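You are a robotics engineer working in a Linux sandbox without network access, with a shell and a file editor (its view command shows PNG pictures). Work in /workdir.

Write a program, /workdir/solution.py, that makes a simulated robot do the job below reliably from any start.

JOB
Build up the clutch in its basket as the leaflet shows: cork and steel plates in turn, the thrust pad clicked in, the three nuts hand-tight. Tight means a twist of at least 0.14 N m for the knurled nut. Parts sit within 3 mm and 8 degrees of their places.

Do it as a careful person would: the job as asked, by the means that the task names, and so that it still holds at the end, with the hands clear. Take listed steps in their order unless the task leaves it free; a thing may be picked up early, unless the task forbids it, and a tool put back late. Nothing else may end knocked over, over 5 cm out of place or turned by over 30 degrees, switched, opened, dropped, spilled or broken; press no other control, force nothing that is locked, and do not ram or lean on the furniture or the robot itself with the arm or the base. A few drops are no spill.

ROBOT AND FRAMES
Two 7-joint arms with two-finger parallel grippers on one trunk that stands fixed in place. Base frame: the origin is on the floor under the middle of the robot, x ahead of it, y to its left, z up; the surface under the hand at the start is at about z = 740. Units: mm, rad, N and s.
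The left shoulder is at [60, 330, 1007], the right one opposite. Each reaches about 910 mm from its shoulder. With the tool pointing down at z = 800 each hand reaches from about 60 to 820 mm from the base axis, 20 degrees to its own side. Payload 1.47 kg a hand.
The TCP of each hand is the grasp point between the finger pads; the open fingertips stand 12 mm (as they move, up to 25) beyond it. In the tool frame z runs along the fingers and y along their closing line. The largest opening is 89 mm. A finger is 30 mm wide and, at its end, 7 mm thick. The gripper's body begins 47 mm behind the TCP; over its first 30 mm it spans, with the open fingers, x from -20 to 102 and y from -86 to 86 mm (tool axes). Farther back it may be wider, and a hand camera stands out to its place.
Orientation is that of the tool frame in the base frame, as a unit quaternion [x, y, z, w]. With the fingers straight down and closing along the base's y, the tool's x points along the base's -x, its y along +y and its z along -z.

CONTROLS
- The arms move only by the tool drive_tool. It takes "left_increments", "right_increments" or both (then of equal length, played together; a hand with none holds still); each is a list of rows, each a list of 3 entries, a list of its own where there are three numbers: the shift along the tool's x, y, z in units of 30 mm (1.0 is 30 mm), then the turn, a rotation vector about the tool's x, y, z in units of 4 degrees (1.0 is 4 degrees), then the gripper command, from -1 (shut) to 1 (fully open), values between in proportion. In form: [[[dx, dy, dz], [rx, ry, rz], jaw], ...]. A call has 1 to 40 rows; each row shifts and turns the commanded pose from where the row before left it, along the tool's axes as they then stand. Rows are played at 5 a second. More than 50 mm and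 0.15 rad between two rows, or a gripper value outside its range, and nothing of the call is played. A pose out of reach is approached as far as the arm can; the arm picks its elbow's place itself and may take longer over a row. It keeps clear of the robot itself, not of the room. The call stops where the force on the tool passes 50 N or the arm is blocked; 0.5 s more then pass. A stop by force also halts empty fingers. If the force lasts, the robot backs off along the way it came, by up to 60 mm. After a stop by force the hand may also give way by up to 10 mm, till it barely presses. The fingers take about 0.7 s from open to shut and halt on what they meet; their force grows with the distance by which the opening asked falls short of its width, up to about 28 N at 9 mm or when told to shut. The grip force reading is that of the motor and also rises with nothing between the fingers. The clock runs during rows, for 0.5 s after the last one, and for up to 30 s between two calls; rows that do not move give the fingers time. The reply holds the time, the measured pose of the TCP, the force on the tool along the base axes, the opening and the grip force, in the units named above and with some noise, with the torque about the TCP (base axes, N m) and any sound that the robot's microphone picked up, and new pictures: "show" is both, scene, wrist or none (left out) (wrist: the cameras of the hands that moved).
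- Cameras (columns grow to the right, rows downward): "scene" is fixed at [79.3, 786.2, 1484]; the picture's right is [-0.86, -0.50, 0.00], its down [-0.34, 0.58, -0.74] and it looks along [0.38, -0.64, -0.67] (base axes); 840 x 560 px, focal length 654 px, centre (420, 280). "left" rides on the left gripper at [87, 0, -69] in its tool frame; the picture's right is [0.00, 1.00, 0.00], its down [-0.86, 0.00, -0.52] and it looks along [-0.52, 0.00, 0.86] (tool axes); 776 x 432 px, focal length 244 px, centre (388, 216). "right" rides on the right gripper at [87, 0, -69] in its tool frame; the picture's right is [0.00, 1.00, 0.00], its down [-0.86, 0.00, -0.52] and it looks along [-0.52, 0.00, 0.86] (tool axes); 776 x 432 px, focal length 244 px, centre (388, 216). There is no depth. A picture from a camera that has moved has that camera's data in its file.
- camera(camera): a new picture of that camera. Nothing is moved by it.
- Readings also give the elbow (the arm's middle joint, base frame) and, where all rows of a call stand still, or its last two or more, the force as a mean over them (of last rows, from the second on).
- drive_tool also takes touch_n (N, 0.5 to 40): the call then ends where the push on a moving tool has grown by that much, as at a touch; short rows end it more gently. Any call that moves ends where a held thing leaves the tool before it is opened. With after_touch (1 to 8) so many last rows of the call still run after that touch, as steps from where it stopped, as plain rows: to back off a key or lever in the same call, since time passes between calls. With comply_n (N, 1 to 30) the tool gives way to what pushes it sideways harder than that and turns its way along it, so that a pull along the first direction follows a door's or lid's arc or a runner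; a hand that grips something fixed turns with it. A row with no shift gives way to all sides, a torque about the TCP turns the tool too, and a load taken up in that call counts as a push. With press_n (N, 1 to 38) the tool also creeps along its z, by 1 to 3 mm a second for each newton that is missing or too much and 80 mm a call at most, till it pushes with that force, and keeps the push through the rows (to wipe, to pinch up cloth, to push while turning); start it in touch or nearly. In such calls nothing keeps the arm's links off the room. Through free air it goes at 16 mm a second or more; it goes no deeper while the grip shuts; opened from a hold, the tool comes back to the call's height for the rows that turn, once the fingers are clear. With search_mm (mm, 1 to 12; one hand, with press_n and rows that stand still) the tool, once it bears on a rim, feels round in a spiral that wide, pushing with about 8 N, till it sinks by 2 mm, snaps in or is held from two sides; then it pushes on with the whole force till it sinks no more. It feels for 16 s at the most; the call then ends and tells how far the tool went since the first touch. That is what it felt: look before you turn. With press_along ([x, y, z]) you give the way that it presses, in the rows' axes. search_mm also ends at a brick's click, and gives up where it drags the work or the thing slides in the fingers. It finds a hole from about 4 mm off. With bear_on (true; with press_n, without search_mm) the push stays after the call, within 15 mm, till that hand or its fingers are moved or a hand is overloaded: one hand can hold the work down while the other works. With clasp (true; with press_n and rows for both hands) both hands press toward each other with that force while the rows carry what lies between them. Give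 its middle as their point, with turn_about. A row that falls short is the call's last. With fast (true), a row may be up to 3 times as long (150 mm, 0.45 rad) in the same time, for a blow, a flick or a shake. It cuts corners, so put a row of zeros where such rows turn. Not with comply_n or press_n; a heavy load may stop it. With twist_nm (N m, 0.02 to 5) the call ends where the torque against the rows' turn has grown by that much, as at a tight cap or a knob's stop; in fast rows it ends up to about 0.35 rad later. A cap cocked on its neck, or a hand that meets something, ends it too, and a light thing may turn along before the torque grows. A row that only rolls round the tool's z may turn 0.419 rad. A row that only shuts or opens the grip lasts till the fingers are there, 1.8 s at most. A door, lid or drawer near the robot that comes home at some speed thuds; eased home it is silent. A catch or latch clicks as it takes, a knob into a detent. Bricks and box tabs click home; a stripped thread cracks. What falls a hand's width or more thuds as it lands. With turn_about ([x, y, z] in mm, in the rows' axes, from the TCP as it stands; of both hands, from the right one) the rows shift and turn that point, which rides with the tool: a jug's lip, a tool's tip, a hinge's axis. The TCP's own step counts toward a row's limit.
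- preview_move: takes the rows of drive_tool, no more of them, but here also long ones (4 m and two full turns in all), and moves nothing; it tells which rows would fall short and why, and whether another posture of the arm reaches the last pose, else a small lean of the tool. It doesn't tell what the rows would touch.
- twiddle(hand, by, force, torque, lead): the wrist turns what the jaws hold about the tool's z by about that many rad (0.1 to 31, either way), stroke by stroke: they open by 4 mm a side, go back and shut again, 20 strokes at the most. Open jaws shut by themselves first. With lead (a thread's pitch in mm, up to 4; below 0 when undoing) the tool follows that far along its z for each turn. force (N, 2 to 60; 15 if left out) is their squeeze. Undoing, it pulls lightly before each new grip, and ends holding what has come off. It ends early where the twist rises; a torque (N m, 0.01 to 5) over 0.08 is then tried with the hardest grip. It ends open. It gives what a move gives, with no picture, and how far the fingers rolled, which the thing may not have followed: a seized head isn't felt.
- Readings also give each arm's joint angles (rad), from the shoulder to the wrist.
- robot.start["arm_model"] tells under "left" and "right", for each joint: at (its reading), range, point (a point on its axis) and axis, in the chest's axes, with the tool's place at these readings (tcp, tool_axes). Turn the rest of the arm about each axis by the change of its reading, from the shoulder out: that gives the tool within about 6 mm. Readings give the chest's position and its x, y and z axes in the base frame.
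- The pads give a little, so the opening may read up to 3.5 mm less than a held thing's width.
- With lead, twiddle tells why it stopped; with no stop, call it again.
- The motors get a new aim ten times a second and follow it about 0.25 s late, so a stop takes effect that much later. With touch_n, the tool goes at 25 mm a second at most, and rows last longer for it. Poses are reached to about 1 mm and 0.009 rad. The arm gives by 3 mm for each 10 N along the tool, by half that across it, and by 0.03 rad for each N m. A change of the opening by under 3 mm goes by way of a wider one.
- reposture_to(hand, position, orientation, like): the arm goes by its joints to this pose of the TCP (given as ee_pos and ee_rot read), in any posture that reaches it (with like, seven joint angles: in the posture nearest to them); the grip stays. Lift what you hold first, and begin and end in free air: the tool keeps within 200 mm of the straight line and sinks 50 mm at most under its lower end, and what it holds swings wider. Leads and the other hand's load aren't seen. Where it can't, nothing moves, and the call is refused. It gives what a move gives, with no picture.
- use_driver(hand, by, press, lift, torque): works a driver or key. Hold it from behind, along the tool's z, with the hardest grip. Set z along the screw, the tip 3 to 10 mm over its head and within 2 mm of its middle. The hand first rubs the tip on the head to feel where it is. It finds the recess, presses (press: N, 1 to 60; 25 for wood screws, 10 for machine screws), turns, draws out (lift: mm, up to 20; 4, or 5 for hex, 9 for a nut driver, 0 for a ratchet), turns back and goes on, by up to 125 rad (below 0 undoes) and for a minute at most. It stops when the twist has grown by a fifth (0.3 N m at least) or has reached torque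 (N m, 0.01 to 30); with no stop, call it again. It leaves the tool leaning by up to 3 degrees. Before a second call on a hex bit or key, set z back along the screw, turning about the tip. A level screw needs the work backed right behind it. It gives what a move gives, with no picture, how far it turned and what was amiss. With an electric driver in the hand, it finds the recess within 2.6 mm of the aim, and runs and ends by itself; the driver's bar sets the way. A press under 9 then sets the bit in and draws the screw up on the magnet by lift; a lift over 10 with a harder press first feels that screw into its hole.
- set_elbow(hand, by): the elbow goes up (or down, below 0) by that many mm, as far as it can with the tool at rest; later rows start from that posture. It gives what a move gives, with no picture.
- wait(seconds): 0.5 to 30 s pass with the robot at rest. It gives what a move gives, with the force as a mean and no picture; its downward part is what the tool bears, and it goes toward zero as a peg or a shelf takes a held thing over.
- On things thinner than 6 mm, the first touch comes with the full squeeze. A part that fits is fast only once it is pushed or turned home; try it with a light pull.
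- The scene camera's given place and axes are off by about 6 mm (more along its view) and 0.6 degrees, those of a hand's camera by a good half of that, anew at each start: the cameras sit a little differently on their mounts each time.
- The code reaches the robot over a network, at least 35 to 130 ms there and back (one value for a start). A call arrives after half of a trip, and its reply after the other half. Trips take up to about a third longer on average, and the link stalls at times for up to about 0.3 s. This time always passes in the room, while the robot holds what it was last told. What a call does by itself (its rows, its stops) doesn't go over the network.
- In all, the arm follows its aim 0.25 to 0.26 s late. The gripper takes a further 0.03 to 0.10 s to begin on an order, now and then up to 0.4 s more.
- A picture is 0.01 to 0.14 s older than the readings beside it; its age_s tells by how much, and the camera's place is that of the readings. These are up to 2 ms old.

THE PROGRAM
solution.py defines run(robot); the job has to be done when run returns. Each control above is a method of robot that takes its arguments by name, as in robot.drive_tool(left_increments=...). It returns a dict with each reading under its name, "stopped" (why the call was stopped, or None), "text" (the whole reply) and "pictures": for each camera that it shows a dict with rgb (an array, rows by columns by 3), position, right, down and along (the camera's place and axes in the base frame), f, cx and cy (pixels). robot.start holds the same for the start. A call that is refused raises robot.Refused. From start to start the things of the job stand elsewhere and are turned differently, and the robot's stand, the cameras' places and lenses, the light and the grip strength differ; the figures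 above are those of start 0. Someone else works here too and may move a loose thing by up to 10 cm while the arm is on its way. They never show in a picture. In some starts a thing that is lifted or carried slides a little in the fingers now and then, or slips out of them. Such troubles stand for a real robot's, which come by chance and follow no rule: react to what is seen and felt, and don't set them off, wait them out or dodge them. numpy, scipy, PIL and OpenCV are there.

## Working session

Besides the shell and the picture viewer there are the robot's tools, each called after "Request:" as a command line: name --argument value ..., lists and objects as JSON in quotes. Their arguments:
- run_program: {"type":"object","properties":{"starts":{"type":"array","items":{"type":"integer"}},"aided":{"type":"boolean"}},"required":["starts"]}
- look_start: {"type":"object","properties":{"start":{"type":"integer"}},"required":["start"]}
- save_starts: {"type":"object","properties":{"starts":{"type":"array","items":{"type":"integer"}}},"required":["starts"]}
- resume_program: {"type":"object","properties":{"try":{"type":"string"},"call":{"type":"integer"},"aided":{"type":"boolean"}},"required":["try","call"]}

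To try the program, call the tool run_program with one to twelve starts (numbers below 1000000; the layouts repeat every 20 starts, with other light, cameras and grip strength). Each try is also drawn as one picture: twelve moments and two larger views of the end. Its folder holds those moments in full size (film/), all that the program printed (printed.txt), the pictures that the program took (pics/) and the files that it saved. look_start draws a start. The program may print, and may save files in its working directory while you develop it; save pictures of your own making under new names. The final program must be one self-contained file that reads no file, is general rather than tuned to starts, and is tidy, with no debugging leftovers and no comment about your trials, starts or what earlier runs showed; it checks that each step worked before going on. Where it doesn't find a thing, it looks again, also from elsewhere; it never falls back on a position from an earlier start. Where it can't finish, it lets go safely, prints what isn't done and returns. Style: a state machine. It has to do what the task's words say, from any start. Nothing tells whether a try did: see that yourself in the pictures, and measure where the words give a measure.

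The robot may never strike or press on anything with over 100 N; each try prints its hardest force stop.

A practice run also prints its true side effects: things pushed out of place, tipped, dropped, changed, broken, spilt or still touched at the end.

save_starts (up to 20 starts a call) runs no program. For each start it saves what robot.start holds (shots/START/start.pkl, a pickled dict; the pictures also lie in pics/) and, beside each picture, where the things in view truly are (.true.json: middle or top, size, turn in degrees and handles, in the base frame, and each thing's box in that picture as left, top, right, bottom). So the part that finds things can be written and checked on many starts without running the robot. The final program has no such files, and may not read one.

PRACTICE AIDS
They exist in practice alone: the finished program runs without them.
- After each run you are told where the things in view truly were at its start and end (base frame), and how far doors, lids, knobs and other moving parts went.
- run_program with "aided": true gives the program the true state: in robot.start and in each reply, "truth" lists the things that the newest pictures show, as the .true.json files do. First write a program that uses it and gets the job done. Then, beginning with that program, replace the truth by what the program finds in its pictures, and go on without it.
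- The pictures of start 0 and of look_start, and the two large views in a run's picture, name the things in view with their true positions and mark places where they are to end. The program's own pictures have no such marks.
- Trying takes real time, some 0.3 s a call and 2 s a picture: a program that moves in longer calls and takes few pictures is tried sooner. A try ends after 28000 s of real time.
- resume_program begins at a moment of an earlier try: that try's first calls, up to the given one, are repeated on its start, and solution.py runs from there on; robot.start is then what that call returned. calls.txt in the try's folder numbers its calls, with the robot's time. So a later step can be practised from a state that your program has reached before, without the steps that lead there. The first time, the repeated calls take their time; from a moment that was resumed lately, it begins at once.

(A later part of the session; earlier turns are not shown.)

```bash
cd /workdir/dev; cat src/b_view.py src/c_spot.py src/d_fit.py
```

```text
# ---------------------------------------------------------------- pictures

WOOD, MAT, METAL, BRASS, RED, BLUE, CORK, HIDDEN = range(8)
TINTS = np.array([(0.10, -0.26), (-0.20, -0.10), (-0.05, 0.02), (0.17, -0.52),
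                  (0.60, -0.20), (-0.27, 0.22), (0.26, -0.27)], np.float32)  # log R/G, log B/G


class View:
    """A hand camera's picture together with the place it was taken from."""

    def __init__(self, picture, arm):
        self.picture, self.arm, self.opening = picture, arm, arm.width
        self.rgb, self.focal = picture["rgb"], picture["f"]
        self.middle = np.array([picture["cx"], picture["cy"]]) - 0.5
        given = np.array([picture[name] for name in ("right", "down", "along")], float).T
        self.given_axes = Rotation.from_matrix(given).as_matrix()
        self.tool_rot = self.given_axes @ spin(-90) @ turn([0, CAMERA_PITCH, 0])
        self.tool_pos = picture["position"] - self.tool_rot @ CAMERA_IN_TOOL
        self.remount(arm.mount)

    def remount(self, mount):
        """Corrects the camera's given place by a shift and a turn in its own axes."""
        self.place = self.picture["position"] + self.given_axes @ mount[:3]
        self.axes = self.given_axes @ turn(mount[3:])

    def project(self, points):
        local = (points - self.place) @ self.axes
        return local[..., :2] / np.maximum(local[..., 2:], 1.0) * self.focal + self.middle

    def sample(self, image, pixels, smooth=True, outside=0):
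        """The image's values at an array of pixel places."""
        grid = pixels.astype(np.float32).reshape(len(pixels), -1, 2)
        values = cv2.remap(image, grid, None, cv2.INTER_LINEAR if smooth else cv2.INTER_NEAREST,
                           borderMode=cv2.BORDER_CONSTANT, borderValue=(outside,) * 4)
        return values.reshape(pixels.shape[:-1] + image.shape[2:])

    def paint(self, image, points, value):
        """Fills the part of an image that the hull of the points takes up."""
        if ((points - self.place) @ self.axes[:, 2]).min() > 5:
            cv2.fillConvexPoly(image, cv2.convexHull(self.project(points).round().astype(np.int32)), value)

    @cached_property
    def covered(self):
        """Mask of the pixels that the gripper fills."""
        mask = np.zeros(self.rgb.shape[:2], np.uint8)
        mask[375:] = 1
        for points, side in itertools.product(finger_shape(self.opening), (1, -1)):
            self.paint(mask, (points * [1, side, 1]) @ self.tool_rot.T + self.tool_pos, 1)
        return cv2.dilate(mask, np.ones((5, 5), np.uint8))

    @cached_property
    def shades(self):
        """The picture, lightly smoothed, with its dark tones spread."""
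        return cv2.GaussianBlur(np.sqrt(self.rgb.astype(np.float32) * 255), (0, 0), 0.6)

    def tint(self):
        """Each pixel's colour without its brightness."""
        logs = np.log(cv2.GaussianBlur(self.rgb.astype(np.float32), (0, 0), 0.7) + 6)
        return logs[..., ::2] - logs[..., 1:2]

    @cached_property
    def colours(self):
        tint = self.tint()
        nearest = np.argmin([((tint - known) ** 2).sum(-1) for known in TINTS + self.arm.cast], axis=0)
        return np.where(self.covered, HIDDEN, nearest).astype(np.uint8)

    def colours_at(self, points):
        return self.sample(self.colours, self.project(points), smooth=False, outside=HIDDEN)

    def slant(self, points):
        """Tangent of the angle between the line of sight and the vertical."""
        sight = points - self.place
        return np.hypot(sight[..., 0], sight[..., 1]) / -sight[..., 2]


def colour_cast(views):
    """A camera's colour cast: the shift at which both the board's and the mat's tint are common."""
    tints = np.vstack([view.tint()[:260:2, ::2].reshape(-1, 2) for view in views])
    counts = cv2.GaussianBlur(np.histogram2d(*tints.T, 161, [(-0.805, 0.805)] * 2)[0], (0, 0), 2)
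    wood, mat = (counts[i - 20:i + 21, j - 20:j + 21] for i, j in np.rint(TINTS[[WOOD, MAT]] * 100 + 80).astype(int))
    return (np.array(np.unravel_index(np.argmax(wood * mat), wood.shape), np.float32) - 20) / 100


def level_grid(low, high, z, gap):
    """Points on a level, as an image whose rows run along x and columns along y."""
    xs, ys = np.meshgrid(np.arange(low[0], high[0], gap), np.arange(low[1], high[1], gap), indexing="ij")
    return np.stack([xs, ys, np.full_like(xs, z)], -1)


# ---------------------------------------------------------------- the parts, and spotting them

# colour and band (inner and outer radius) as seen from above; height, and usual level over the table
Kind = namedtuple("Kind", "name colour inner outer height level")
BASKET = Kind("basket", METAL, 0, 55, 64, 55)
WASHER = Kind("thrust washer", BRASS, 12.5, 21, 4, 22)
HUB = Kind("hub", METAL, 0, 49, 58, 18)
CORK_PLATE = Kind("cork plate", CORK, 35.5, 49, 3, 22)
STEEL_PLATE = Kind("steel plate", METAL, 35, 49, 2, 21)
PRESSURE_PLATE = Kind("pressure plate", METAL, 0, 49, 18, 20)
PAD = Kind("thrust pad", BRASS, 0, 8, 15, 15)
SPRING = Kind("spring", RED, 0, 7, 20, 15)
NUT = Kind("nut", METAL, 0, 9.5, 11, 13)
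SMALL = (PAD, SPRING, NUT)
KINDS = (BASKET, WASHER, HUB, CORK_PLATE, STEEL_PLATE, PRESSURE_PLATE) + SMALL


def band_mean(image, seen, inner, outer):
    """Mean of the image over a band round each pixel, and the share of the band that is seen."""
    span = np.arange(-math.ceil(outer), math.ceil(outer) + 1)
    radius = np.hypot(*np.meshgrid(span, span))
    band = ((radius >= inner) & (radius <= outer)).astype(np.float32)
    share, total = (cv2.filter2D(i.astype(np.float32), -1, band / band.sum(), borderType=cv2.BORDER_CONSTANT)
                    for i in (seen, image * seen))
    return total / np.maximum(share, 0.05), share


def spot(view, kind, table):
    """Places in one view that look like this kind of part, as (score, point) pairs."""
    gap = 1.0 if kind.outer < 15 else 2.0
    reach = min(300.0, 1.4 * (view.place[2] - table) + kind.outer)
    grid = level_grid(view.place - reach, view.place + reach, table + kind.level, gap)
    colours = view.colours_at(grid)
    seen, match = colours != HIDDEN, colours == kind.colour

    def mean(image, inner, outer):
        return band_mean(image, seen, inner / gap, outer / gap)

    score, share = mean(match, kind.inner + 2 if kind.inner else 0, kind.outer - 2)
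    if kind is BASKET:
        score = score * np.minimum(mean(colours == BLUE, 52, 80)[0] / 0.1, 1)
    else:
        around = mean(match, kind.outer + 6, kind.outer + 12)[0]
        score -= np.maximum(around, mean(match, 0, kind.inner - 5)[0]) if kind.inner else around
    if kind in (HUB, PRESSURE_PLATE):
        bright = np.log(view.sample(view.shades[..., 1], view.project(grid)) + 1)
        rough = mean(np.abs(bright - cv2.blur(bright, (5, 5))), 28, 38)[0]
        score *= np.clip(0.5 + (rough - 0.02) * (50 if kind is HUB else -50), 0.4, 1)
        score -= 3 * mean(colours == BLUE, 50, 75)[0]
    score[(share < 0.8) | (view.slant(grid) > 1.15)] = 0
    width = int(kind.outer / gap) * 2 + 1
    peaks = (score > 0.3) & (score >= cv2.dilate(score, np.ones((width, width), np.uint8)))
    return list(zip(score[peaks], grid[peaks]))


def gather(views, kind, table):
    """The likely places of this kind of part over several views, the best first."""
    found = [(score / (1 + 0.3 * view.slant(point) ** 2), point)
             for view in views for score, point in spot(view, kind, table)]
    places = []
    for score, point in sorted(found, key=lambda pair: -pair[0]):
        if all(apart(point, other) > 1.2 * kind.outer + 7 for _, other in places):
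            places.append((score, point))
    return places


# ---------------------------------------------------------------- measuring by edges


class Pose(namedtuple("Pose", "pos rot")):
    """The middle of a part's underside, and its axes."""

    @property
    def yaw(self):
        return bearing(self.rot[:, 0])

    @property
    def axis(self):
        return self.rot[:, 2]

    @property
    def tilt(self):
        return math.degrees(math.acos(np.clip(self.rot[2, 2], -1, 1)))

    def point(self, local):
        return local @ self.rot.T + self.pos

    def moved(self, change):
        """Shifted by the first three entries, spun by the fourth, tipped by the last two."""
        change = np.r_[change, np.zeros(6 - len(change))]
        return Pose(self.pos + change[:3], self.rot @ turn(change[[4, 5, 3]]))

    def within(self, pos, rot):
        """This pose in the given frame."""
        return Pose(rot.T @ (self.pos - pos), rot.T @ self.rot)

    def beyond(self, pos, rot):
        """This pose, given in that frame, in the base frame."""
        return Pose(rot @ self.pos + pos, rot @ self.rot)


# An edge model has a row per sample: the point, the edge's direction, the height of the wall
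# that falls away to its right (below 0: to its left), and the radius of a post whose outline it is.


def arc(radius, z, wall, start=0, end=360, centre=(0, 0), gap=2.0):
    count = max(2, round(math.radians(end - start) * radius / gap))
    angles = np.radians(start + (end - start) * (np.arange(count) + 0.5) / count)
    return np.array([(centre[0] + radius * c, centre[1] + radius * s, z, -s, c, 0, wall, 0)
                     for c, s in zip(np.cos(angles), np.sin(angles))])


def line(start, end, wall, bulge=0, gap=0.7):
    way = np.subtract(end, start)
    count = max(2, round(np.linalg.norm(way) / gap))
    return np.array([(*(start + way * (i + 0.5) / count), *unit(way), wall, bulge) for i in range(count)])


def flanks(inner, outer, half_width, z, wall):
    """The two sides of a tab that points along x; with a wall below 0, of a slot."""
    return np.vstack([line((inner, side * half_width, z), (outer, side * half_width, z), -side * wall)
                      for side in (1, -1)])


def post(x, radius, low, high):
    return np.vstack([line((x, 0, low), (x, 0, high), 0, side * radius, 1.5) for side in (1, -1)])


def repeat(count, *pieces, first=0):
    rows = np.vstack(pieces)
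    turns = [spin(first + 360 * i / count).T for i in range(count)]
    return np.vstack([np.c_[rows[:, :3] @ t, rows[:, 3:6] @ t, rows[:, 6:]] for t in turns])


def edge_points(view, model, pose):
    """Where a model's edges lie in the base frame, as seen from this view."""
    points, ways = pose.point(model[:, :3]), model[:, 3:6] @ pose.rot.T
    if model[:, 7].any():
        points = points + model[:, 7:] * unit(np.cross(ways, view.place - points))
    return points, ways


def edge_pixels(view, model, pose):
    """A model's edge pixels, their normals, and which of them show as one clean edge."""
    points, ways = edge_points(view, model, pose)
    pixels = view.project(points)
    along = unit(view.project(points + 0.1 * ways) - pixels)
    normals = np.c_[along[:, 1], -along[:, 0]]
    facing = (np.cross(ways, pose.axis) * (view.place - points)).sum(1) * model[:, 6] > 0
    foot = view.project(points - np.abs(model[:, 6:7]) * pose.axis)
    wall = np.abs(((foot - pixels) * normals).sum(1)) * facing
    free = view.sample(view.covered, pixels, smooth=False, outside=1) == 0
    return pixels, normals, free & ((wall < 0.7) | (wall > 4))


def find_edges(view, image, pixels, normals, reach):
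    """The strongest edge within reach along each normal: how far off it is, and how strong."""
    steps = np.arange(-reach - 0.75, reach + 0.76, 0.25)
    profile = view.sample(image, pixels[:, None] + normals[:, None] * steps[:, None])
    slope = np.linalg.norm((profile[:, 4:] - profile[:, :-4]).reshape(len(pixels), len(steps) - 4, -1), axis=2)
    before, here, after = slope[:, :-2], slope[:, 1:-1], slope[:, 2:]
    steps = steps[3:-3]
    peaks = here * (here >= before) * (here >= after)
    best = np.arange(len(pixels)), np.argmax(peaks * np.exp(-(steps / (1.2 * reach)) ** 2), axis=1)
    bend = np.minimum(before[best] - 2 * here[best] + after[best], -1e-6)
    return steps[best[1]] + 0.125 * np.clip((before[best] - after[best]) / bend, -2, 2), peaks[best]


def fit(views, model, pose, reaches, tipping=False, images=None, calibrate=False):
    """Moves a model onto the pictures' edges. Gives the pose and the share of edges that agree."""
    count, share = 6 if tipping else 4, 0.0
    for reach in reaches:
        marks, tried = [], 0
        for view, image in zip(views, images or [view.shades for view in views]):
            pixels, normals, clean = edge_pixels(view, model, pose)
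            offsets, strength = find_edges(view, image, pixels, normals, reach)
            good = clean & (strength > 4)
            marks.append((view, model[good], (pixels + normals * offsets[:, None])[good], normals[good]))
            tried += clean.sum()
        if sum(len(mark[1]) for mark in marks) < 20:
            return pose, 0.0

        def misses(change):
            moved, parts = pose.moved(change[:count]), [0.05 * change]
            for view, rows, pixels, normals in marks:
                if calibrate:
                    view.remount(view.arm.mount + change[count:])
                parts.append(((view.project(edge_points(view, rows, moved)[0]) - pixels) * normals).sum(1))
            return np.concatenate(parts)

        best = least_squares(misses, np.zeros(count + 6 * calibrate), loss="soft_l1",
                             f_scale=0.15 * reach, xtol=1e-3, ftol=1e-4)
        share = (np.abs(misses(best.x)[len(best.x):]) < 0.7).sum() / tried
        pose = pose.moved(best.x[:count])
        if calibrate:
            views[0].arm.mount = views[0].arm.mount + best.x[count:]
    return pose, share


def edge_score(views, model, pose):
    """How well a model's edges show in the pictures at this pose, from 0 to 1."""
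    scores = []
    for view in views:
        pixels, normals, clean = edge_pixels(view, model, pose)
        sides = view.sample(view.shades, pixels[:, None] + normals[:, None] * np.array([[1.0], [-1.0]]))
        contrast = np.linalg.norm(sides[:, 0] - sides[:, 1], axis=1)[clean]
        scores.append(contrast / (contrast + 20))
    scores = np.concatenate(scores)
    return scores.mean() if len(scores) else 0.0


def scan(views, model, pose, changes):
    """The best of several poses near a given one."""
    return max((pose.moved(change) for change in changes), key=lambda p: edge_score(views, model, p))


def spins(start, end, step=1.5):
    return [(0, 0, 0, angle) for angle in np.arange(start, end, step)]
```

```bash
cd /workdir/dev; cat src/d_models.py src/e_room.py
```

```text
STUD_RING = 21.0
RIM = repeat(6, arc(54.85, 64.4, 30, 12, 48), arc(52.5, 64.4, -30, 12, 48), flanks(52.2, 54.4, 9.8, 64.4, -30))
STUDS = repeat(3, arc(2.85, 57.6, 13, centre=(STUD_RING, 0), gap=1), post(STUD_RING, 4, 32, 44),
               post(STUD_RING, 3, 47, 56), first=60)
DRUM = np.vstack([arc(27.7, 24.9, -21), arc(30.3, 24.9, 3), arc(15.9, 12.7, 8),
                  repeat(6, arc(33.8, 22.4, 18, 11, 49), flanks(31, 33.5, 4.75, 22.4, -18)),
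                  repeat(3, arc(9.5, 12.7, -12, 25, 95, gap=1), flanks(10, 12, 2.5, 12.7, -12))])
BOSS = np.vstack([arc(8.4, 17.6, 10, gap=1), arc(3.2, 18, -8, gap=1)])
HOLES = repeat(3, arc(4.5, 7.6, -7, centre=(STUD_RING, 0), gap=1), first=60)

# per kind: the angle after which it repeats, its outline, and all its edges
Model = namedtuple("Model", "period outline edges")
MODELS = {
    BASKET: Model(60, np.vstack([arc(54.85, 64.4, 0, gap=4), arc(52.5, 64.4, 0, gap=4)]),
                  np.vstack([RIM, arc(8, 56, 10, gap=1)])),
    WASHER: Model(360, np.vstack([arc(21, 2.5, 0), arc(12.5, 2.5, 0)]),
                  np.vstack([arc(21, 4, 4, gap=1), arc(12.5, 4, -4, gap=1)])),
    HUB: Model(120, arc(49, 2.5, 0), np.vstack([arc(48.7, 3.5, 3.5), DRUM, STUDS])),
    CORK_PLATE: Model(60, np.vstack([arc(49, 2, 0), arc(35.5, 2, 0)]), np.vstack([
        arc(35.5, 3.8, -3), repeat(6, arc(49, 3.8, 3, 11, 49), line((55, -6, 3.8), (55, 6, 3.8), 3),
                                   flanks(50, 54.3, 7, 3.8, 3))])),
    STEEL_PLATE: Model(60, np.vstack([arc(49, 1, 0), arc(35, 1, 0)]), np.vstack([
        arc(49, 2, 2), repeat(6, arc(34.95, 2, -2, 9, 51), flanks(32.2, 34.3, 4, 2, 2),
                              line((31.8, -3.3, 2), (31.8, 3.3, 2), -2, gap=1.5))])),
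    PRESSURE_PLATE: Model(120, arc(49, 6.5, 0), np.vstack([arc(49, 8, 8), HOLES, BOSS])),
}


def outline_images(views, kind):
    own = [kind.colour] + [METAL] * (kind is CORK_PLATE)
    return [cv2.GaussianBlur(100 * np.isin(view.colours, own).astype(np.float32), (0, 0), 1) for view in views]


def find_turn(views, edges, pose, period):
    """The pose spun so that the edges that are not round fall into place."""
    across = np.abs((unit(edges[:, :2]) * edges[:, 3:5]).sum(1)) > 0.3
    return scan(views, edges[across], pose, spins(0, period)) if across.any() else pose


def measure_large(views, kind, guess):
    """The pose of a large part that lies near the guess, and the share of its edges that agree."""
    model, pose = MODELS[kind], Pose(guess, np.eye(3))
    if kind is BASKET:
        for span, step in ((26, 2), (2, 1)):
            shifts = np.arange(-span, span + 1, step)
            pose = scan(views, model.outline, pose, itertools.product(shifts, shifts))
    else:
        pose, _ = fit(views, model.outline, pose, (14, 7, 4), True, outline_images(views, kind))
    pose = find_turn(views, model.edges, pose, model.period)
    pose, share = fit(views, model.edges, pose, (3, 2, 1.5), tipping=kind is not BASKET)
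    if pose.tilt < 80 / kind.outer:
        pose, share = fit(views, model.edges, Pose(pose.pos, spin(pose.yaw)), (1.5,))
    return pose, share


def measure_held(view, kind, guess):
    """The pose of a large part in the fingers, where it may have slid; and the share of its edges that agree."""
    model = MODELS[kind]
    loose, _ = fit([view], model.outline, guess, (14, 7, 4), tipping=True)
    pivot = view.tool_pos + 22 * view.tool_rot[:, 2]
    starts = [guess, scan([view], model.edges, loose, spins(-15, 15.1))]
    for way in view.tool_rot.T:
        tipped = [Pose(pivot + rot @ (guess.pos - pivot), rot @ guess.rot)
                  for rot in (turn(angle * way) for angle in range(-14, 15))]
        starts += [max(tipped, key=lambda pose: edge_score([view], model.edges, pose)),
                   guess.moved(2.5 * way), guess.moved(-2.5 * way)]
    plain, *others = [fit([view], model.edges, start, (4, 2, 1.5), tipping=True) for start in starts]
    best = max(others, key=lambda pair: pair[1])
    return best if best[1] > plain[1] + 0.04 else plain


def key_contrast(views, basket):
    """Above 0 where the shaft's three dark keys lie along the basket's x, below 0 for 60 degrees on."""
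    key = block((10.3, 11.3), (-0.7, 0.7), (40, 47), 1)
    light = [np.mean([np.log(view.sample(view.shades, view.project(basket.point(key @ spin(angle).T))) + 1)
                      for view in views for angle in range(first, 360, 120)]) for first in (0, 60)]
    return light[1] - light[0]


# ---------------------------------------------------------------- measuring small parts by their outline

# the circles (radius, height) whose hull is the part
HULLS = {SPRING: [(7, 0.5), (7, 19.5)], NUT: [(9.5, 0.3), (9.5, 10.7)], PAD: [(2.8, 0), (8, 6.3), (8, 14.5)]}
NUT_FACE = np.vstack([arc(9.2, 11, 0, gap=1.5), arc(3, 11, 0, gap=0.5)])


def extent(kind, axes, ways):
    """How far a small part reaches from its middle, for each of its axes and each way."""
    along = axes @ ways.T
    across = np.sqrt(np.maximum(1 - along ** 2, 0))
    return np.max([radius * across + (z - kind.height / 2) * along for radius, z in HULLS[kind]], axis=0)


def grazing_planes(view, kind, middle, axis):
    """Normals of the planes through the camera that touch the part's blob, or None."""
    centre = view.project(middle)
    scale = view.focal / ((middle - view.place) @ view.axes[:, 2])
    angles = np.radians(np.arange(0, 360, 12))
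    ring = np.c_[np.cos(angles), np.sin(angles), np.zeros_like(angles)]
    if axis is None:
        bounds = centre + 17 * scale * ring[:, :2]
    else:
        frame = axis_frame(axis)
        bounds = np.vstack([view.project(middle + (ring * (radius + 2) + UP * (z - kind.height / 2) * 1.25) @ frame.T)
                            for radius, z in HULLS[kind]])
    window = cv2.fillConvexPoly(np.zeros_like(view.colours), cv2.convexHull(bounds.round().astype(np.int32)), 1)
    blob = (view.colours == kind.colour).astype(np.uint8)
    disc = cv2.getStructuringElement(cv2.MORPH_ELLIPSE, (5, 5))
    blob = cv2.morphologyEx(cv2.morphologyEx(blob, cv2.MORPH_CLOSE, disc) & window, cv2.MORPH_OPEN, disc)
    count, labels, stats, _ = cv2.connectedComponentsWithStats(blob)
    if count < 2 or stats[1:, 4].max() < 70 * scale ** 2:
        return None
    pixels = np.argwhere(labels == 1 + np.argmax(stats[1:, 4]))[:, ::-1]
    outermost = pixels[np.argmax(pixels @ ring[:, :2].T, axis=0)]
    beyond = outermost + 2.5 * ring[:, :2]
    true_edge = ~np.isin(view.sample(view.colours, beyond, smooth=False, outside=HIDDEN), (kind.colour, HIDDEN))
    offsets = ((outermost - view.middle) * ring[:, :2]).sum(1) + 0.3
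    return unit(np.c_[ring[:, :2], -offsets / view.focal] @ view.axes.T)[true_edge]


def axis_frame(axis):
    """Axes whose z is the given one, reached from upright by the shortest turn."""
    hinge = np.cross(UP, axis)
    if np.linalg.norm(hinge) < 1e-6:
        return np.diag([1.0, np.sign(axis[2]), np.sign(axis[2])])
    return turn(unit(hinge) * math.degrees(math.acos(np.clip(axis[2], -1, 1))))


def sphere(step):
    return np.array([heading(angle) * math.sin(math.radians(tilt)) + UP * math.cos(math.radians(tilt))
                     for tilt in range(0, 181, step)
                     for angle in np.linspace(0, 360, 1 + int(360 / step * math.sin(math.radians(tilt))), False)])


def fit_outline(views, kind, guess, floors, axes=sphere(5)):
    """The middle and the axis that best explain a small part's blobs, and how far off they are in mm."""
    middle, axis, cost = guess, None, math.inf
    plain = (np.abs(axes[:, 2]) > 0.999) | (np.abs(axes[:, 2]) < 0.001)
    for narrow in (False, False, True):
        planes = [(view, grazing_planes(view, kind, middle, axis if narrow else None)) for view in views]
        planes = [(view, normals) for view, normals in planes if normals is not None and len(normals) > 8]
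        if len(planes) < min(2, len(views)):
            return guess, None, math.inf
        normals = np.vstack([normals for _, normals in planes])
        offsets = np.concatenate([normals @ (view.place - middle) for view, normals in planes])
        slope = np.c_[normals, np.ones(len(normals))]
        wanted = offsets - extent(kind, axes, normals)
        weights = np.ones_like(wanted)
        for _ in range(5):
            normal = np.einsum("an,ni,nj->aij", weights, slope, slope, optimize=True) + np.diag([0.01] * 3 + [10])
            shifts = np.linalg.solve(normal, ((weights * wanted) @ slope)[..., None])[..., 0]
            misses = shifts @ slope.T - wanted
            weights = 1 / (1 + (misses / 0.5) ** 2)
        costs = np.minimum(np.abs(misses), 1.5).mean(1)
        lowest = middle[2] + shifts[:, 2:3] - extent(kind, axes, -UP[None])
        aloft = np.clip(np.abs(lowest - floors - 1).min(1) - 1.5, 0, 3)
        best = np.argmin(costs + 0.1 * aloft - 0.1 * plain)
        middle, axis, cost = middle + shifts[best, :3], axes[best], costs[best]
    return middle, axis, cost


def measure_small(views, kind, guess, floors):
    """The pose of a small part that rests near the guess, most likely on one of the floors; or None."""
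    middle, axis, cost = fit_outline(views, kind, guess, floors)
    if kind is NUT and axis is not None:  # its wall mirrors the floor, so an upright nut is known by its face
        pose, share = fit(views, NUT_FACE, Pose(at_height(middle, middle[2] - 10), np.eye(3)), (6, 3, 2))
        if share > 0.68:
            middle, axis, cost = pose.pos + UP * kind.height / 2, UP, 0.0
    if cost > 0.75:
        return None
    if kind is not PAD and axis[2] < 0:
        axis = -axis
    drops = middle[2] - extent(kind, axis[None], -UP[None])[0, 0] - floors
    drop = min(drops, key=abs)
    return Pose(middle - UP * drop * (abs(drop) < 3.5) - axis * kind.height / 2, axis_frame(axis))

# ---------------------------------------------------------------- keeping clear

BOARD_HEIGHT = 12.0
Post = namedtuple("Post", "centre radius top")


def block(xs, ys, zs, gap=10.0):
    """Points that fill a box."""
    lines = [np.linspace(a, b, math.ceil(abs(b - a) / gap) + 1) for a, b in (xs, ys, zs)]
    return np.stack(np.meshgrid(*lines), -1).reshape(-1, 3)


def finger_shape(opening):
    """Points on one finger and its linkage, in the tool frame."""
    half, tip = opening / 2, tip_length(opening)
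    return [block((-15, 15), (half, half + 6.5), (tip - 17, tip), 4.3),
            block((-10, 10), (half, half + 13), (tip - 33, tip - 17), 7),
            block((-15, 15), (half, half + 28), (tip - 55, tip - 33), 15),
            block((-15, 15), (half, half + 42), (-60, -47), 15)]


def both_sides(points):
    return np.vstack([points, points * [1, -1, 1]])


BODY = np.vstack([block((-20, 20), (-50, 50), (-77, -47), 20),
                  block((62, 104), (-24, 24), (-95, -47), 16),
                  block((-42, 42), (-55, 55), (-260, -77), 45)])


def hand_shape(opening):
    return np.vstack([both_sides(np.vstack(finger_shape(opening))), BODY])


def gap_to(posts, points):
    """The least room between points and upright cylinders."""
    return min((np.maximum(np.hypot(*(points[:, :2] - centre[:2]).T) - radius, points[:, 2] - top).min()
                for centre, radius, top in posts), default=math.inf)


def opened(mask, size):
    """A mask without the pieces that are narrower than size."""
    return cv2.morphologyEx(mask.astype(np.uint8), cv2.MORPH_OPEN, np.ones((size, size), np.uint8))


class Part:
    """A part and the place where it was last seen."""

    def __init__(self, kind, pos):
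        self.kind, self.pos = kind, pos

    def post(self):
        if self.kind in SMALL:
            return Post(self.pos, 12, self.pos[2] + 22)
        return Post(self.pos, self.kind.outer + 5, self.pos[2] + self.kind.height + 2)


class Room:
    """What the arms must keep clear of: table, board, parts, the leaflet behind and the wall on the right."""

    def __init__(self, wall):
        self.table, self.wall = 740.0, wall
        self.board, self.board_size = Pose(np.zeros(3), np.eye(3)), np.zeros(2)
        self.ys, self.backs = [0.0], [2000.0]
        self.parts, self.fixed, self.failures = [], [], []

    @property
    def board_top(self):
        return self.table + BOARD_HEIGHT

    def find_wall(self, views):
        """The wall stands where the mat ends on the right."""
        grid = level_grid((200, -800), (800, 0), self.table, 4)
        colours = np.array([view.colours_at(grid) for view in views])
        mat = opened((colours == MAT).any(0) & ~(colours == METAL).any(0), 5)
        self.wall = min(self.wall, np.percentile(np.where(mat, grid[..., 1], 0).min(1), 20))

    def chart(self, views):
        """Finds the board's outline and the line behind it where the free mat ends."""
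        grid = level_grid((120, -600), (1000, 740), self.board_top, 2)
        colours = np.array([view.colours_at(grid) for view in views])
        wood = opened((colours == WOOD).any(0) & ~(colours == MAT).any(0), 7)
        count, labels, stats, _ = cv2.connectedComponentsWithStats(wood)
        if count < 2 or stats[1:, 4].max() < 10000:
            raise Trouble("the board is not in sight")
        outline = grid[labels == 1 + np.argmax(stats[1:, 4])][:, :2].astype(np.float32)
        centre, _, angle = cv2.minAreaRect(outline)
        self.board = Pose(at_height(centre, self.board_top), spin(wrap(angle, 90)))
        self.board_size = np.abs((outline - centre) @ self.board.rot[:2, :2]).max(0)
        grid[..., 2] = self.table
        colours = np.array([view.colours_at(grid) for view in views])
        behind = (grid - self.board.pos) @ self.board.rot[:, 0] > self.board_size[0] + 6
        taken = opened(behind & (colours != HIDDEN).any(0) & ~(colours == MAT).any(0), 19)
        self.ys = grid[0, :, 1]
        self.backs = minimum_filter1d(np.where(taken, grid[..., 0], 2000.0).min(0), 9)

    def off_board(self, points):
        """How far points lie outside the board's outline; below 0 within it."""
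        return (np.abs((points - self.board.pos) @ self.board.rot)[..., :2] - self.board_size).max(-1)

    def ground(self, points):
        return np.where(self.off_board(points) < 0, self.board_top, self.table)

    def back(self, points):
        return np.interp(points[..., 1], self.ys, self.backs)

    def off_leaflet(self, points):
        return (0.87 * (self.back(points) - points[:, 0]) + 0.47 * (points[:, 2] - self.table)).min()

    def doubt(self, part):
        """How often a part of this kind could not be taken from this place."""
        return sum(other.kind is part.kind and apart(other.pos, part.pos) < 15 for other in self.failures)

    def posts(self, but=None):
        return self.fixed + [part.post() for part in self.parts if part is not but]

    def clearance(self, points):
        """The least room between these points and anything known, low fixtures on the board included."""
        return min(points[:, 2].min() - self.board_top - 12, points[:, 1].min() - self.wall - 10,
                   self.off_leaflet(points), gap_to(self.posts(), points))

    def route(self, arm, pos, rot):
        """The lowest clear way to a pose: a rise, a swing by the joints and a descent."""
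        shape = arm.shape()
        if arm.chain.reach(pos, rot) is None:
            return None
        for level in self.table + np.array([0, 90, 120, 150, 180, 220, 260]):
            start, end = at_height(arm.aim, max(arm.aim[2], level)), at_height(pos, max(pos[2], level))
            first = arm.joints if start[2] == arm.aim[2] else arm.chain.solve(start, arm.aim_rot, arm.joints[4:6])
            last = arm.chain.reach(end, rot)
            if first is None or last is None:
                continue
            path, limit = np.linspace(first, last, 25), min(self.wall + 8, arm.chain.rightmost(first) - 3)
            if (all(self.clearance(shape @ r.T + p) >= 8 for p, r, _, _ in map(arm.chain.forward, path))
                    and min(map(arm.chain.rightmost, path)) > limit):
                return start, end, last
        return None

    def travel(self, arm, pos, rot):
        """Takes the hand to a pose; tells whether there was a way."""
        route = self.route(arm, pos, rot)
        if route is None:
            return False
        start, end, joints = route
        if start[2] > arm.aim[2] and not arm.move(start):
            raise Trouble("the %s arm was stopped while rising" % arm.side)
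        if not arm.reposture(end, rot, joints):
            return False
        if arm.stopped or (end[2] > pos[2] and not arm.move(pos)):
            raise Trouble("the %s arm was stopped on its way" % arm.side)
        return True

    def park(self, arm):
        for x in (280, 330, 420):
            pos = np.array([x, max(400 * arm.sign, self.wall + 175), 1000.0])
            rot = tool_down(bearing(pos - arm.chain.shoulder) + 20 * arm.sign)
            if apart(arm.aim, pos) < 1 or self.travel(arm, pos, rot):
                return
        raise Trouble("the %s arm cannot get out of the way" % arm.side)

    def sight(self, arm, target, side, distance, slant=0.36, tip=0):
        """A view of the target, or None; side is the hand's turn from the arm's direction."""
        azimuth = bearing(target - arm.chain.shoulder)
        choices = itertools.product((0, 15, -15, 30, -30), (0, 20, -20, 40, -40), (0, 25, 50, 80))
        for lean, shift, further in sorted(choices, key=lambda c: 3 * abs(c[0]) + abs(c[1]) + c[2]):
            rot = turn(heading(azimuth - 90) * lean) @ tool_down(azimuth + arm.sign * side + shift, tip)
            pos = target - rot @ (CAMERA_IN_TOOL + (distance + further) * np.array([-slant, 0, 1]))
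            if self.clearance(arm.shape() @ rot.T + pos) >= 10 and self.travel(arm, pos, rot):
                return arm.look()
        return None

    def circle(self, arm, target, distance, slant=0.36, sides=(60, 180, 300)):
        """Views of the target from several sides, beginning with the side that the wrist is nearest to."""
        now = arm.sign * (bearing(-arm.rot[:, 0]) - bearing(arm.pos - arm.chain.shoulder)) % 360
        views = [self.sight(arm, target, side, distance, slant) for side in (sides if now < 180 else sides[::-1])]
        return [view for view in views if view]


# ---------------------------------------------------------------- looking over the table


def sweep(room, arm, ys, stops):
    """Views from above along several lines across the board."""
    views, rear = [], room.board.pos[0] + room.board_size[0] - 10
    for count, y in enumerate(ys):
        for x in np.linspace(270, rear, stops)[::(-1) ** count]:
            way = np.array([x, y, 0]) - at_height(arm.chain.shoulder, 0)
            pos = at_height(arm.chain.shoulder + unit(way) * np.clip(np.linalg.norm(way), 235, 670), room.table + 185)
            if room.travel(arm, pos, tool_down(arm.sign * max(0, arm.sign * bearing(way) + 14))):
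                views.append(arm.look())
    arm.cast = colour_cast(views) if views else arm.cast
    return views


def find_parts(room, views, wanted, least):
    """The likeliest places of the wanted kinds, of which none lies on another or on the leaflet."""
    found = [(score, Part(kind, point - UP * kind.height / 2))
             for kind in KINDS if kind in wanted for score, point in gather(views, kind, room.table)
             if score > least and point[0] < room.back(point) + 12]
    parts = []
    for _, part in sorted(found, key=lambda pair: (pair[1].kind in SMALL, 0.2 * room.doubt(pair[1]) - pair[0])):
        more = sum(other.kind is part.kind for other in parts) < wanted.count(part.kind)
        if more and not any(overlap(part, other) for other in parts):
            parts.append(part)
    return parts


def overlap(part, other):
    distance = apart(part.pos, other.pos)
    if part.kind in SMALL and other.kind not in SMALL:
        return other.kind.inner - 14 < distance < other.kind.outer + 6
    return distance < 0.8 * min(part.kind.outer, other.kind.outer) + 3


def calibrate(room, arm, plate):
    """Finds how the hand's camera really sits, from many views of one steel plate."""
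    views = [room.sight(arm, plate.pos, *stand) for stand in (
        (30, 140, 0.36, 0), (30, 150, 0.36, 28), (90, 230, 0.36, 0), (120, 150, 0.7, -28), (150, 130, 0.7, 0),
        (180, 160, 0.36, -28), (210, 230, 0.5, 0), (270, 140, 0.1, 0), (270, 150, 0.36, 28))]
    views, model = [view for view in views if view], MODELS[STEEL_PLATE]
    if len(views) < 6:
        return False
    pose, _ = fit(views, model.outline, Pose(plate.pos, np.eye(3)), (14, 8), images=outline_images(views, STEEL_PLATE))
    pose, _ = fit(views, model.outline, pose, (10, 6, 3), images=outline_images(views, STEEL_PLATE), calibrate=True)
    pose = find_turn(views, model.edges, pose, model.period)
    pose, share = fit(views, model.edges, pose, (2.5, 1.5, 1.5), tipping=True, calibrate=True)
    if share < 0.7 or np.abs(arm.mount).max() > 14:
        arm.mount = np.zeros(6)
    return arm.mount.any()
```

```bash
cd /workdir/dev; cat dbg.py d.py dv.py xb.py t5.py ed.py
```

```text
# ======================= dev only =======================
import pickle, os
TMAX=2600
class Logged:
    def __init__(s,r): s.r=r; s.start=r.start; s.Refused=r.Refused; s.n=0; s.f=open('log.txt','w'); s.truth=None
    def note(s,*a):
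        s.f.write('# '+' '.join(str(np.round(np.array(x,float),2).tolist()).replace(', ',',') if isinstance(x,(np.ndarray,float)) else str(x) for x in a)+'\n'); s.f.flush()
    def __getattr__(s,name):
        def call(**k):
            try: o=getattr(s.r,name)(**k)
            except s.Refused as e:
                s.f.write(f'REFUSED {name} {e}\n'); s.f.flush(); raise
            s.n+=1; s.truth=o.get('truth')
            if o.get('t',0)>TMAX: raise SystemError('dev time guard')
            h='right' if ('right_increments' in k or 'right' in (k.get('hand'),k.get('camera'))) else 'left'
            kk={a:(len(b) if 'incr' in a else b) for a,b in k.items() if a not in('like','position','orientation')}
            line=f'{s.n} {name} {kk}'
            if h+'_ee_pos' in o and name!='camera':
                e=Rotation.from_matrix(Rotation.from_quat(o[h+'_ee_rot']).as_matrix()@TOOL_DOWN.T).as_euler('ZYX',degrees=True).round(1)+0
                line+=f" t{o['t']} p{o[h+'_ee_pos']} ypr{e.tolist()} f{o[h+'_wrist_force']} w{o[h+'_gripper_width']}"
                if 'twist_nm' in k: line+=f" tq{o[h+'_ft_torque']} j7 {o[h+'_joint angles'][6]}"
                if h=='right': line+=f" el{o['right_elbow'][1]:.0f} j{np.round(o['right_joint angles'][:3],1).tolist()}"
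            ex=[l for l in o['text'].split('\n') if l.strip() and not l.startswith(('left_','right_','chest','t:','left joints','right joints','hardest','stops so'))]
            ex=' | '.join(ex).replace("the force on the tool changed by as much as was asked; the commanded pose now lies on the row's line, as far along as the tool got",'TOUCH')
            s.f.write(line.replace("'",'').replace('_increments','').replace('drive_tool','drv').replace(', ',',')+(' | '+ex if name!='camera' and ex else '')+'\n'); s.f.flush()
            return o
        return call
def keep(view,name,truth=None):
    pickle.dump(dict(view.picture,tp=view.tool_pos,tR=view.tool_rot,w=view.opening,side=view.arm.side,mount=view.arm.mount,cast=view.arm.cast,truth=truth),open(name+'.pkl','wb'))
_look=Arm.look
def look(self):
    v=_look(self); v.n=self.robot.n; keep(v,f'v{v.n:04d}',self.robot.truth); return v
Arm.look=look

import time, functools, traceback
STOP=%STOP%; RESUME=%RESUME%
def _wrap(owner,name,show):
    g=owner if isinstance(owner,dict) else None
    f=g[name] if g else getattr(owner,name)
    @functools.wraps(f)
    def w(*a,**k):
        r=f(*a,**k); LOG.note(name,*show(r,a)); return r
    if g: g[name]=w
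    else: setattr(owner,name,w)
def P(p): return 'None' if p is None else '%s yaw %.1f tilt %.1f'%(np.round(p.pos,1).tolist(),p.yaw,p.tilt)
_wrap(globals(),'measure_large',lambda r,a:(a[1].name,P(r[0]),r[1]))
_wrap(globals(),'measure_small',lambda r,a:(a[1].name,P(r)))
_wrap(globals(),'calibrate',lambda r,a:(r,a[1].mount))
_wrap(globals(),'find_parts',lambda r,a:([(p.kind.name[:4],int(p.pos[0]),int(p.pos[1])) for p in r],))
_wrap(Clutch,'nut_height',lambda r,a:(r,))
_wrap(Clutch,'follow',lambda r,a:(r,P(a[0].basket),P(a[0].hub)))
_wrap(globals(),'measure_held',lambda r,a:(a[1].name,(r[0].pos-a[2].pos)@a[0].tool_rot,turn_of(r[0].rot@a[2].rot.T)@a[0].tool_rot,r[1]))

import re
_m=re.search(r'start(\d+)',os.getcwd()); START=int(_m[1]) if _m else -1
_so=Arm.set_opening
def _so2(self,opening,rows=1):
    _so(self,opening,rows)
    if opening==0 and rows==2: LOG.note('grasp-pic'); self.look()
Arm.set_opening=_so2
class Pk(pickle.Pickler):
    def persistent_id(s,o):
        if o is LOG: return 'robot'
        if isinstance(o,Kind): return 'K'+o.name
        if isinstance(o,View): return 'view'
        if isinstance(o,Pose): return ('pose',o.pos.tolist(),o.rot.tolist())
        if isinstance(o,Post): return ('post',o.centre.tolist(),float(o.radius),float(o.top))
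        if isinstance(o,Grip): return ('grip',float(o.cost),o.pos.tolist(),o.rot.tolist(),o.width,bool(o.ready),bool(o.grounded))
        if isinstance(o,type) and o.__name__ in ('Job','Arm','Chain','Room','Clutch','Part'): return 'C'+o.__name__
class Up(pickle.Unpickler):
    def persistent_load(s,i):
        if i=='robot': return LOG
        if i=='view': return None
        if i[0]=='pose': return Pose(np.array(i[1]),np.array(i[2]))
        if i[0]=='post': return Post(np.array(i[1]),i[2],i[3])
        if i[0]=='grip': return Grip(i[1],np.array(i[2]),np.array(i[3]),i[4],i[5],i[6])
        if i[0]=='K': return [k for k in KINDS if k.name==i[1:]][0]
        return globals()[i[1:]]
def _state(name):
    f=getattr(Job,name)
    @functools.wraps(f)
    def w(self,*a,**k):
        if name=='choose' and self.clutch.done>=STOP: return None
        extra=''
        if name=='grasp': g=self.grip; extra='cost %.1f ready %s grounded %s'%(g.cost,g.ready,g.grounded)
        LOG.note('==',name,'step',self.clutch.done,'call',LOG.n,extra)
        if name not in ('overview',):
            with open('st%04d_%s.pk'%(LOG.n,name),'wb') as fh: Pk(fh).dump(self)
        return f(self,*a,**k)
    setattr(Job,name,w)
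for _n,_f in list(vars(Job).items()):
    if callable(_f) and _f.__code__.co_argcount==1 and not _n.startswith('_') and _n not in ('run','holding','check_hold','free_spots','rise','nut_grip'): _state(_n)
_print=print
def print(*a): _print(*a); LOG.note('!!',*a)
%EXTRA%
def run(robot):
    global LOG
    LOG=Logged(robot)
    if RESUME:
        old=Up(open(RESUME,'rb')).load(); job=Job(LOG)
        for k,v in vars(old).items(): setattr(job,k,v)
        LOG.n=int(RESUME.split('/st')[-1][:4]); job.overview=getattr(job,RESUME.split('/st')[-1][5:-3]); job.views=[]
    else: job=Job(LOG)
    try: job.run()
    except Exception: LOG.note('!! CRASH',traceback.format_exc()); raise
import sys,glob,pickle,types,importlib.util,os,time
import numpy as np, cv2
src=''.join(open(f).read() for f in sorted(glob.glob('/workdir/dev/src/*.py')))
open('/tmp/sol_src.py','w').write(src)
exec(compile(src,'/tmp/sol_src.py','exec'))
np.set_printoptions(suppress=True,linewidth=200,precision=2)
CAST={}
def load(f,mount=None,arms=None):
    p=pickle.load(open(f,'rb')); side=p.get('side','left')
    a=types.SimpleNamespace(pos=p['tp'],rot=p['tR'],width=p.get('w',88.9),side=side,cast=p.get('cast',np.zeros(2)),mount=np.array(p.get('mount',np.zeros(6)) if mount is None else mount,float))
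    v=View(p,a); v.truth=p.get('truth'); v.name=os.path.basename(f)[:-4]; return v
def mont(ims,cols,f='/workdir/v/a.png'):
    H=max(i.shape[0] for i in ims); W=max(i.shape[1] for i in ims)
    ims=[cv2.copyMakeBorder(i,0,H-i.shape[0]+2,0,W-i.shape[1]+2,0) for i in ims]
    while len(ims)%cols: ims.append(np.zeros_like(ims[0]))
    cv2.imwrite(f,np.vstack([np.hstack(ims[i:i+cols]) for i in range(0,len(ims),cols)]))
def bgr(v): return np.ascontiguousarray(v.rgb[:,:,::-1])
def label(im,t): cv2.putText(im,str(t),(3,12),0,0.42,(0,255,255),1); return im
def crop(v,c,half=60,sc=3,pts=None,text=None,gamma=1.0):
    u0=v.project(np.array(c,float)); M=np.array([[sc,0,half*sc-sc*u0[0]],[0,sc,half*sc-sc*u0[1]]])
    im=cv2.warpAffine(bgr(v),M,(int(2*half*sc),int(2*half*sc)),flags=cv2.INTER_CUBIC)
    if gamma!=1: im=(255*(im/255.)**gamma).astype(np.uint8)
    if pts is not None:
        for u in v.project(pts):
            q=(u-u0)*sc+half*sc; cv2.circle(im,(int(q[0]*16),int(q[1]*16)),8,(0,255,0),-1,cv2.LINE_AA,4)
    return label(im,v.name if text is None else text)

PAL=np.array([(90,140,180),(70,110,50),(200,200,200),(0,220,255),(0,0,255),(255,80,0),(40,70,150),(0,0,0)],np.uint8)
def data(d): return pickle.load(open(d+'/index.pkl','rb'))
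def views_of(d,name,k=0):
    idx,T=data(d); M=pickle.load(open('/workdir/dev/mounts.pkl','rb')); out=[]
    for a,t,ns in idx:
        if a==name and ns:
            V=[load(f'{d}/v{n:04d}.pkl') for n in ns]
            for v in V: v.arm.mount=M[d,v.arm.side]; v.remount(v.arm.mount)
            out.append((t,V))
    return out
def truth_pose(t): return Pose(np.array([*t['centre'][:2],t['foot_top_z'][0]],float),spin(t['yaw']))
def offs(V,pose,parts,reach=2):
    for nm,m in parts.items():
        o=[];S=[]
        for v in V:
            u,n,c=edge_pixels(v,m,pose); off,st=find_edges(v,v.shades,u,n,reach); X,W=edge_points(v,m,pose)
            d=np.cross(W,UP) if not m[:,7].any() else np.sign(m[:,7:])*unit(np.cross(W,v.place-X))
            k=((v.project(X+d)-u)*n).sum(1); o+=list((off/k)[c&(st>4)]); S+=list(st[c])
        if o: print('  %s %.2f (iqr %.2f, n %d/%d, st %.0f)'%(nm,np.median(o),np.subtract(*np.percentile(o,[75,25])),len(o),len(S),np.median(S)),end='')
    print()
def over(v,model,pose,half=110,sc=2.3,c=None,**k):
    u,n,ok=edge_pixels(v,model,pose); return crop(v,pose.point(model[:,:3].mean(0)) if c is None else c,half,sc,edge_points(v,model,pose)[0][ok],**k)
class _Up(pickle.Unpickler):
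    def persistent_load(s,i):
        if i=='robot' or i=='view': return None
        if i[0]=='pose': return Pose(np.array(i[1]),np.array(i[2]))
        if i[0]=='post': return Post(np.array(i[1]),i[2],i[3])
        if i[0]=='grip': return Grip(i[1],np.array(i[2]),np.array(i[3]),i[4],i[5],i[6])
        if i[0]=='K': return [k for k in KINDS if k.name==i[1:]][0]
        return globals()[i[1:]]
def state(pat): return _Up(open(sorted(glob.glob('/workdir/runs/'+pat))[0],'rb')).load()
def vs(run,*ns): return [load(f'/workdir/runs/{run}/v{n:04d}.pkl') for n in ns]
if START in (125,126):
    TMAX=1000
    _ch=Job.choose; _carry=Job.carry; _fs=Job.free_spots; _grasp=Job.grasp; N={'n':0}
    VAR=[('in',0,0,89),('in',0,0,54),('in',30,0,89),('in',0,3,57),('in',30,3,54),('lean',-20,0,0),('lean',-45,0,0),('lean',-62,0,0),('lean',-45,2,14),('lean',-8,2,0),('lean',-70,1,0)]
    if START==126: VAR=VAR[5:]+VAR[:5]
    def choose(self):
        if self.clutch.done==2: self.clutch.done=3
        if N.get('pos') is not None:
            self.part=min((p for p in self.room.parts if p.kind is STEEL_PLATE),key=lambda p:apart(p.pos,N['pos'])); return self.examine
        return _ch(self)
    def carry(self):
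        return self.set_down if self.part.kind is STEEL_PLATE else _carry(self)
    def free_spots(self):
        if self.part.kind is STEEL_PLATE:
            s=[s.pos for s in self.stands if s.kind is HUB]; N['pos']=s[0]; return s
        return _fs(self)
    def grasp(self):
        arm,grip,kind,room=self.arm,self.grip,self.part.kind,self.room
        if not (kind is STEEL_PLATE and grip.grounded): return _grasp(self)
        if N['n']>=len(VAR): return None
        name,a,d,w=VAR[N['n']]; N['n']+=1; P0=self.pose
        w0=36 if name=='in' else 30
        arm.set_opening(w0)
        for ang,side in itertools.product(range(0,360,60),(90,-90)):
            if name=='in':
                rot=P0.rot@tool_down(ang+a+side); pos=P0.pos+UP*tip_length(w0)
            else:
                rot=P0.rot@tool_down(ang+side,a); c=min((np.array([x,0,tip_length(w0)]) for x in (15,-15)),key=lambda c:(rot@c)[2])
                pos=P0.point(heading(ang)*40.3)-rot@c
            pts=hand_shape(w0)@rot.T+pos
            if gap_to(room.posts(self.part),pts)>3 and (BODY@rot.T+pos)[:,2].min()>room.board_top+10 and arm.chain.reach(pos,rot) is not None and room.travel(arm,pos+UP*40,rot): break
        else:
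            LOG.note('VAR',name,a,'no way'); return self.choose
        arm.feel(pos+UP*8); arm.settle(pos+UP*8,within=0.7); arm.feel(pos+UP*1); arm.settle(pos+UP*1,within=0.7,tries=2)
        arm.feel(pos-UP*4,force=2); z0=arm.pos[2]
        if d: arm.move(arm.aim-UP*d,step=2)
        arm.set_opening(w,rows=4)
        wa=arm.width; z1=arm.pos[2]
        arm.move(at_height(arm.aim,z0+3),step=2); w1=arm.width
        arm.move(at_height(arm.aim,z0+14),step=4); w2=arm.width
        v=arm.look()
        T=[t for t in (LOG.truth or []) if 'steel' in t['name']]; t=min(T,key=lambda t:apart(t['centre'],P0.pos)) if T else None
        LOG.note('VAR',name,a,d,w,'z',pos[2],z0,z1,'w',wa,w1,w2,t and (t['centre'],t['tilt']))
        arm.feel(at_height(arm.aim,z0+3),force=2)
        arm.set_opening(w0,rows=3); arm.move(arm.aim+UP*50,step=10)
        return self.choose
    Job.carry=carry; Job.free_spots=free_spots; Job.choose=choose; Job.grasp=grasp
from dv import *
import re
ims=[]
for d in sorted(glob.glob('/workdir/runs/02[23]_start*')):
    run=d.split('/')[-1]; L=open(d+'/log.txt').read().split('\n')
    i=next(i for i,l in enumerate(L) if l.startswith('# == inspect step 0')); n=int(re.search(r'call (\d+)',L[i])[1])
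    ns=[int(k.split()[0]) for k in L[i+1:i+9] if ' camera ' in k][:2]
    j=state(f'{run}/st{n:04d}_inspect.pk'); c=j.clutch; V=vs(run,*ns); c.follow(V,1)
    p,sh=fit(V,MODELS[WASHER].edges,c.seat(0),(6,3,2,1.5),tipping=True)
    T=[t for t in V[0].truth if 'washer' in t['name']]
    i=next(i for i,l in enumerate(L) if l.startswith('# == seat step 1'))
    print(run,(p.pos-c.centre(0)).round(1),round(p.tilt,1),round(sh,2),T and (T[0]['centre'],T[0]['tilt'],T[0]['foot_top_z']),re.search(r'p\[[^]]*\]',L[i+1])[0])
    if run[-3:] in('109','t53','106'): ims+=[crop(v,c.centre(36),55,3.8,text=run) for v in V]
mont(ims,3)
def sub(f,a,b,n=1):
    f=f if '/' in f or f in('d.py','dbg.py') else 'src/'+f
    s=open(f).read(); assert s.count(a)>=1,(f,a); open(f,'w').write(s.replace(a,b) if n==0 else s.replace(a,b,n))
def between(f,a,b,new):
    """replace from a up to (not including) b"""
    f='src/'+f; s=open(f).read(); i=s.index(a); j=s.index(b,i+1); open(f,'w').write(s[:i]+new+s[j:])
```

```bash
cd /workdir/dev; for s in 112 113 108; do echo "=== $s"; grep -n "!!\|== screw_on\|== reach_nut\|nut_height" /workdir/runs/023_start$s/log.txt | cut -c1-150 | head -40; done
```

```text
=== 112
953:# !! Trouble: the nut did not stay in the fingers
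1027:# == screw_on step 14 call 793 
1109:# nut_height 84.49
1137:# !! Trouble: the nut has slipped out of the fingers
1216:# == screw_on step 15 call 956 
1285:# nut_height 84.51
1348:# !! Trouble: the left arm was stopped on its way
1422:# == screw_on step 16 call 1129 
1521:# !! Trouble: the nut does not come tight
1534:# == reach_nut step 16 call 1237 
1536:# !! Trouble: the nut cannot be reached
1549:# == reach_nut step 16 call 1248 
1551:# !! Trouble: the nut cannot be reached
1564:# == reach_nut step 16 call 1259 
1566:# !! Trouble: the nut cannot be reached
1579:# == reach_nut step 16 call 1270 
1581:# !! Trouble: the nut cannot be reached
1594:# == reach_nut step 16 call 1281 
1596:# !! Trouble: the nut cannot be reached
1609:# == reach_nut step 16 call 1292 
1611:# !! Trouble: the nut cannot be reached
1624:# == reach_nut step 16 call 1303 
1626:# !! Trouble: the nut cannot be reached
1633:# !! Not fitted: nut
=== 113
880:# !! Trouble: the spring is not where it was seen
1089:# == screw_on step 14 call 842 
1161:# nut_height 84.11
1179:# !! Trouble: the nut offers no grip within reach
1305:# == screw_on step 15 call 1026 
1404:# !! Trouble: the nut does not come tight
1417:# == reach_nut step 15 call 1134 
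1424:# == screw_on step 15 call 1140 
1514:# !! Trouble: the nut does not come tight
1527:# == reach_nut step 15 call 1239 
1537:# == screw_on step 15 call 1248 
1630:# !! Trouble: the nut does not come tight
1643:# == reach_nut step 15 call 1350 
1653:# == screw_on step 15 call 1359 
1748:# !! Trouble: the nut does not come tight
1761:# == reach_nut step 15 call 1463 
1768:# == screw_on step 15 call 1469 
1861:# !! Trouble: the nut does not come tight
1874:# == reach_nut step 15 call 1571 
1881:# == screw_on step 15 call 1577 
1976:# !! Trouble: the nut does not come tight
1989:# == reach_nut step 15 call 1681 
1998:# == screw_on step 15 call 1689 
2089:# !! Trouble: the nut does not come tight
2102:# == reach_nut step 15 call 1789 
2109:# == screw_on step 15 call 1795 
2155:# !! CRASH Traceback (most recent call last):
=== 108
1054:# == screw_on step 14 call 812 
1143:# nut_height 84.69
1171:# !! Trouble: the left arm was stopped on its way
1252:# == screw_on step 15 call 985 
1350:# !! Trouble: the nut does not come tight
1363:# == reach_nut step 15 call 1092 
1370:# == screw_on step 15 call 1098 
1392:# nut_height 84.36
1465:# == screw_on step 16 call 1171 
1542:# nut_height 84.91
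1546:# !! The clutch is built up.
```

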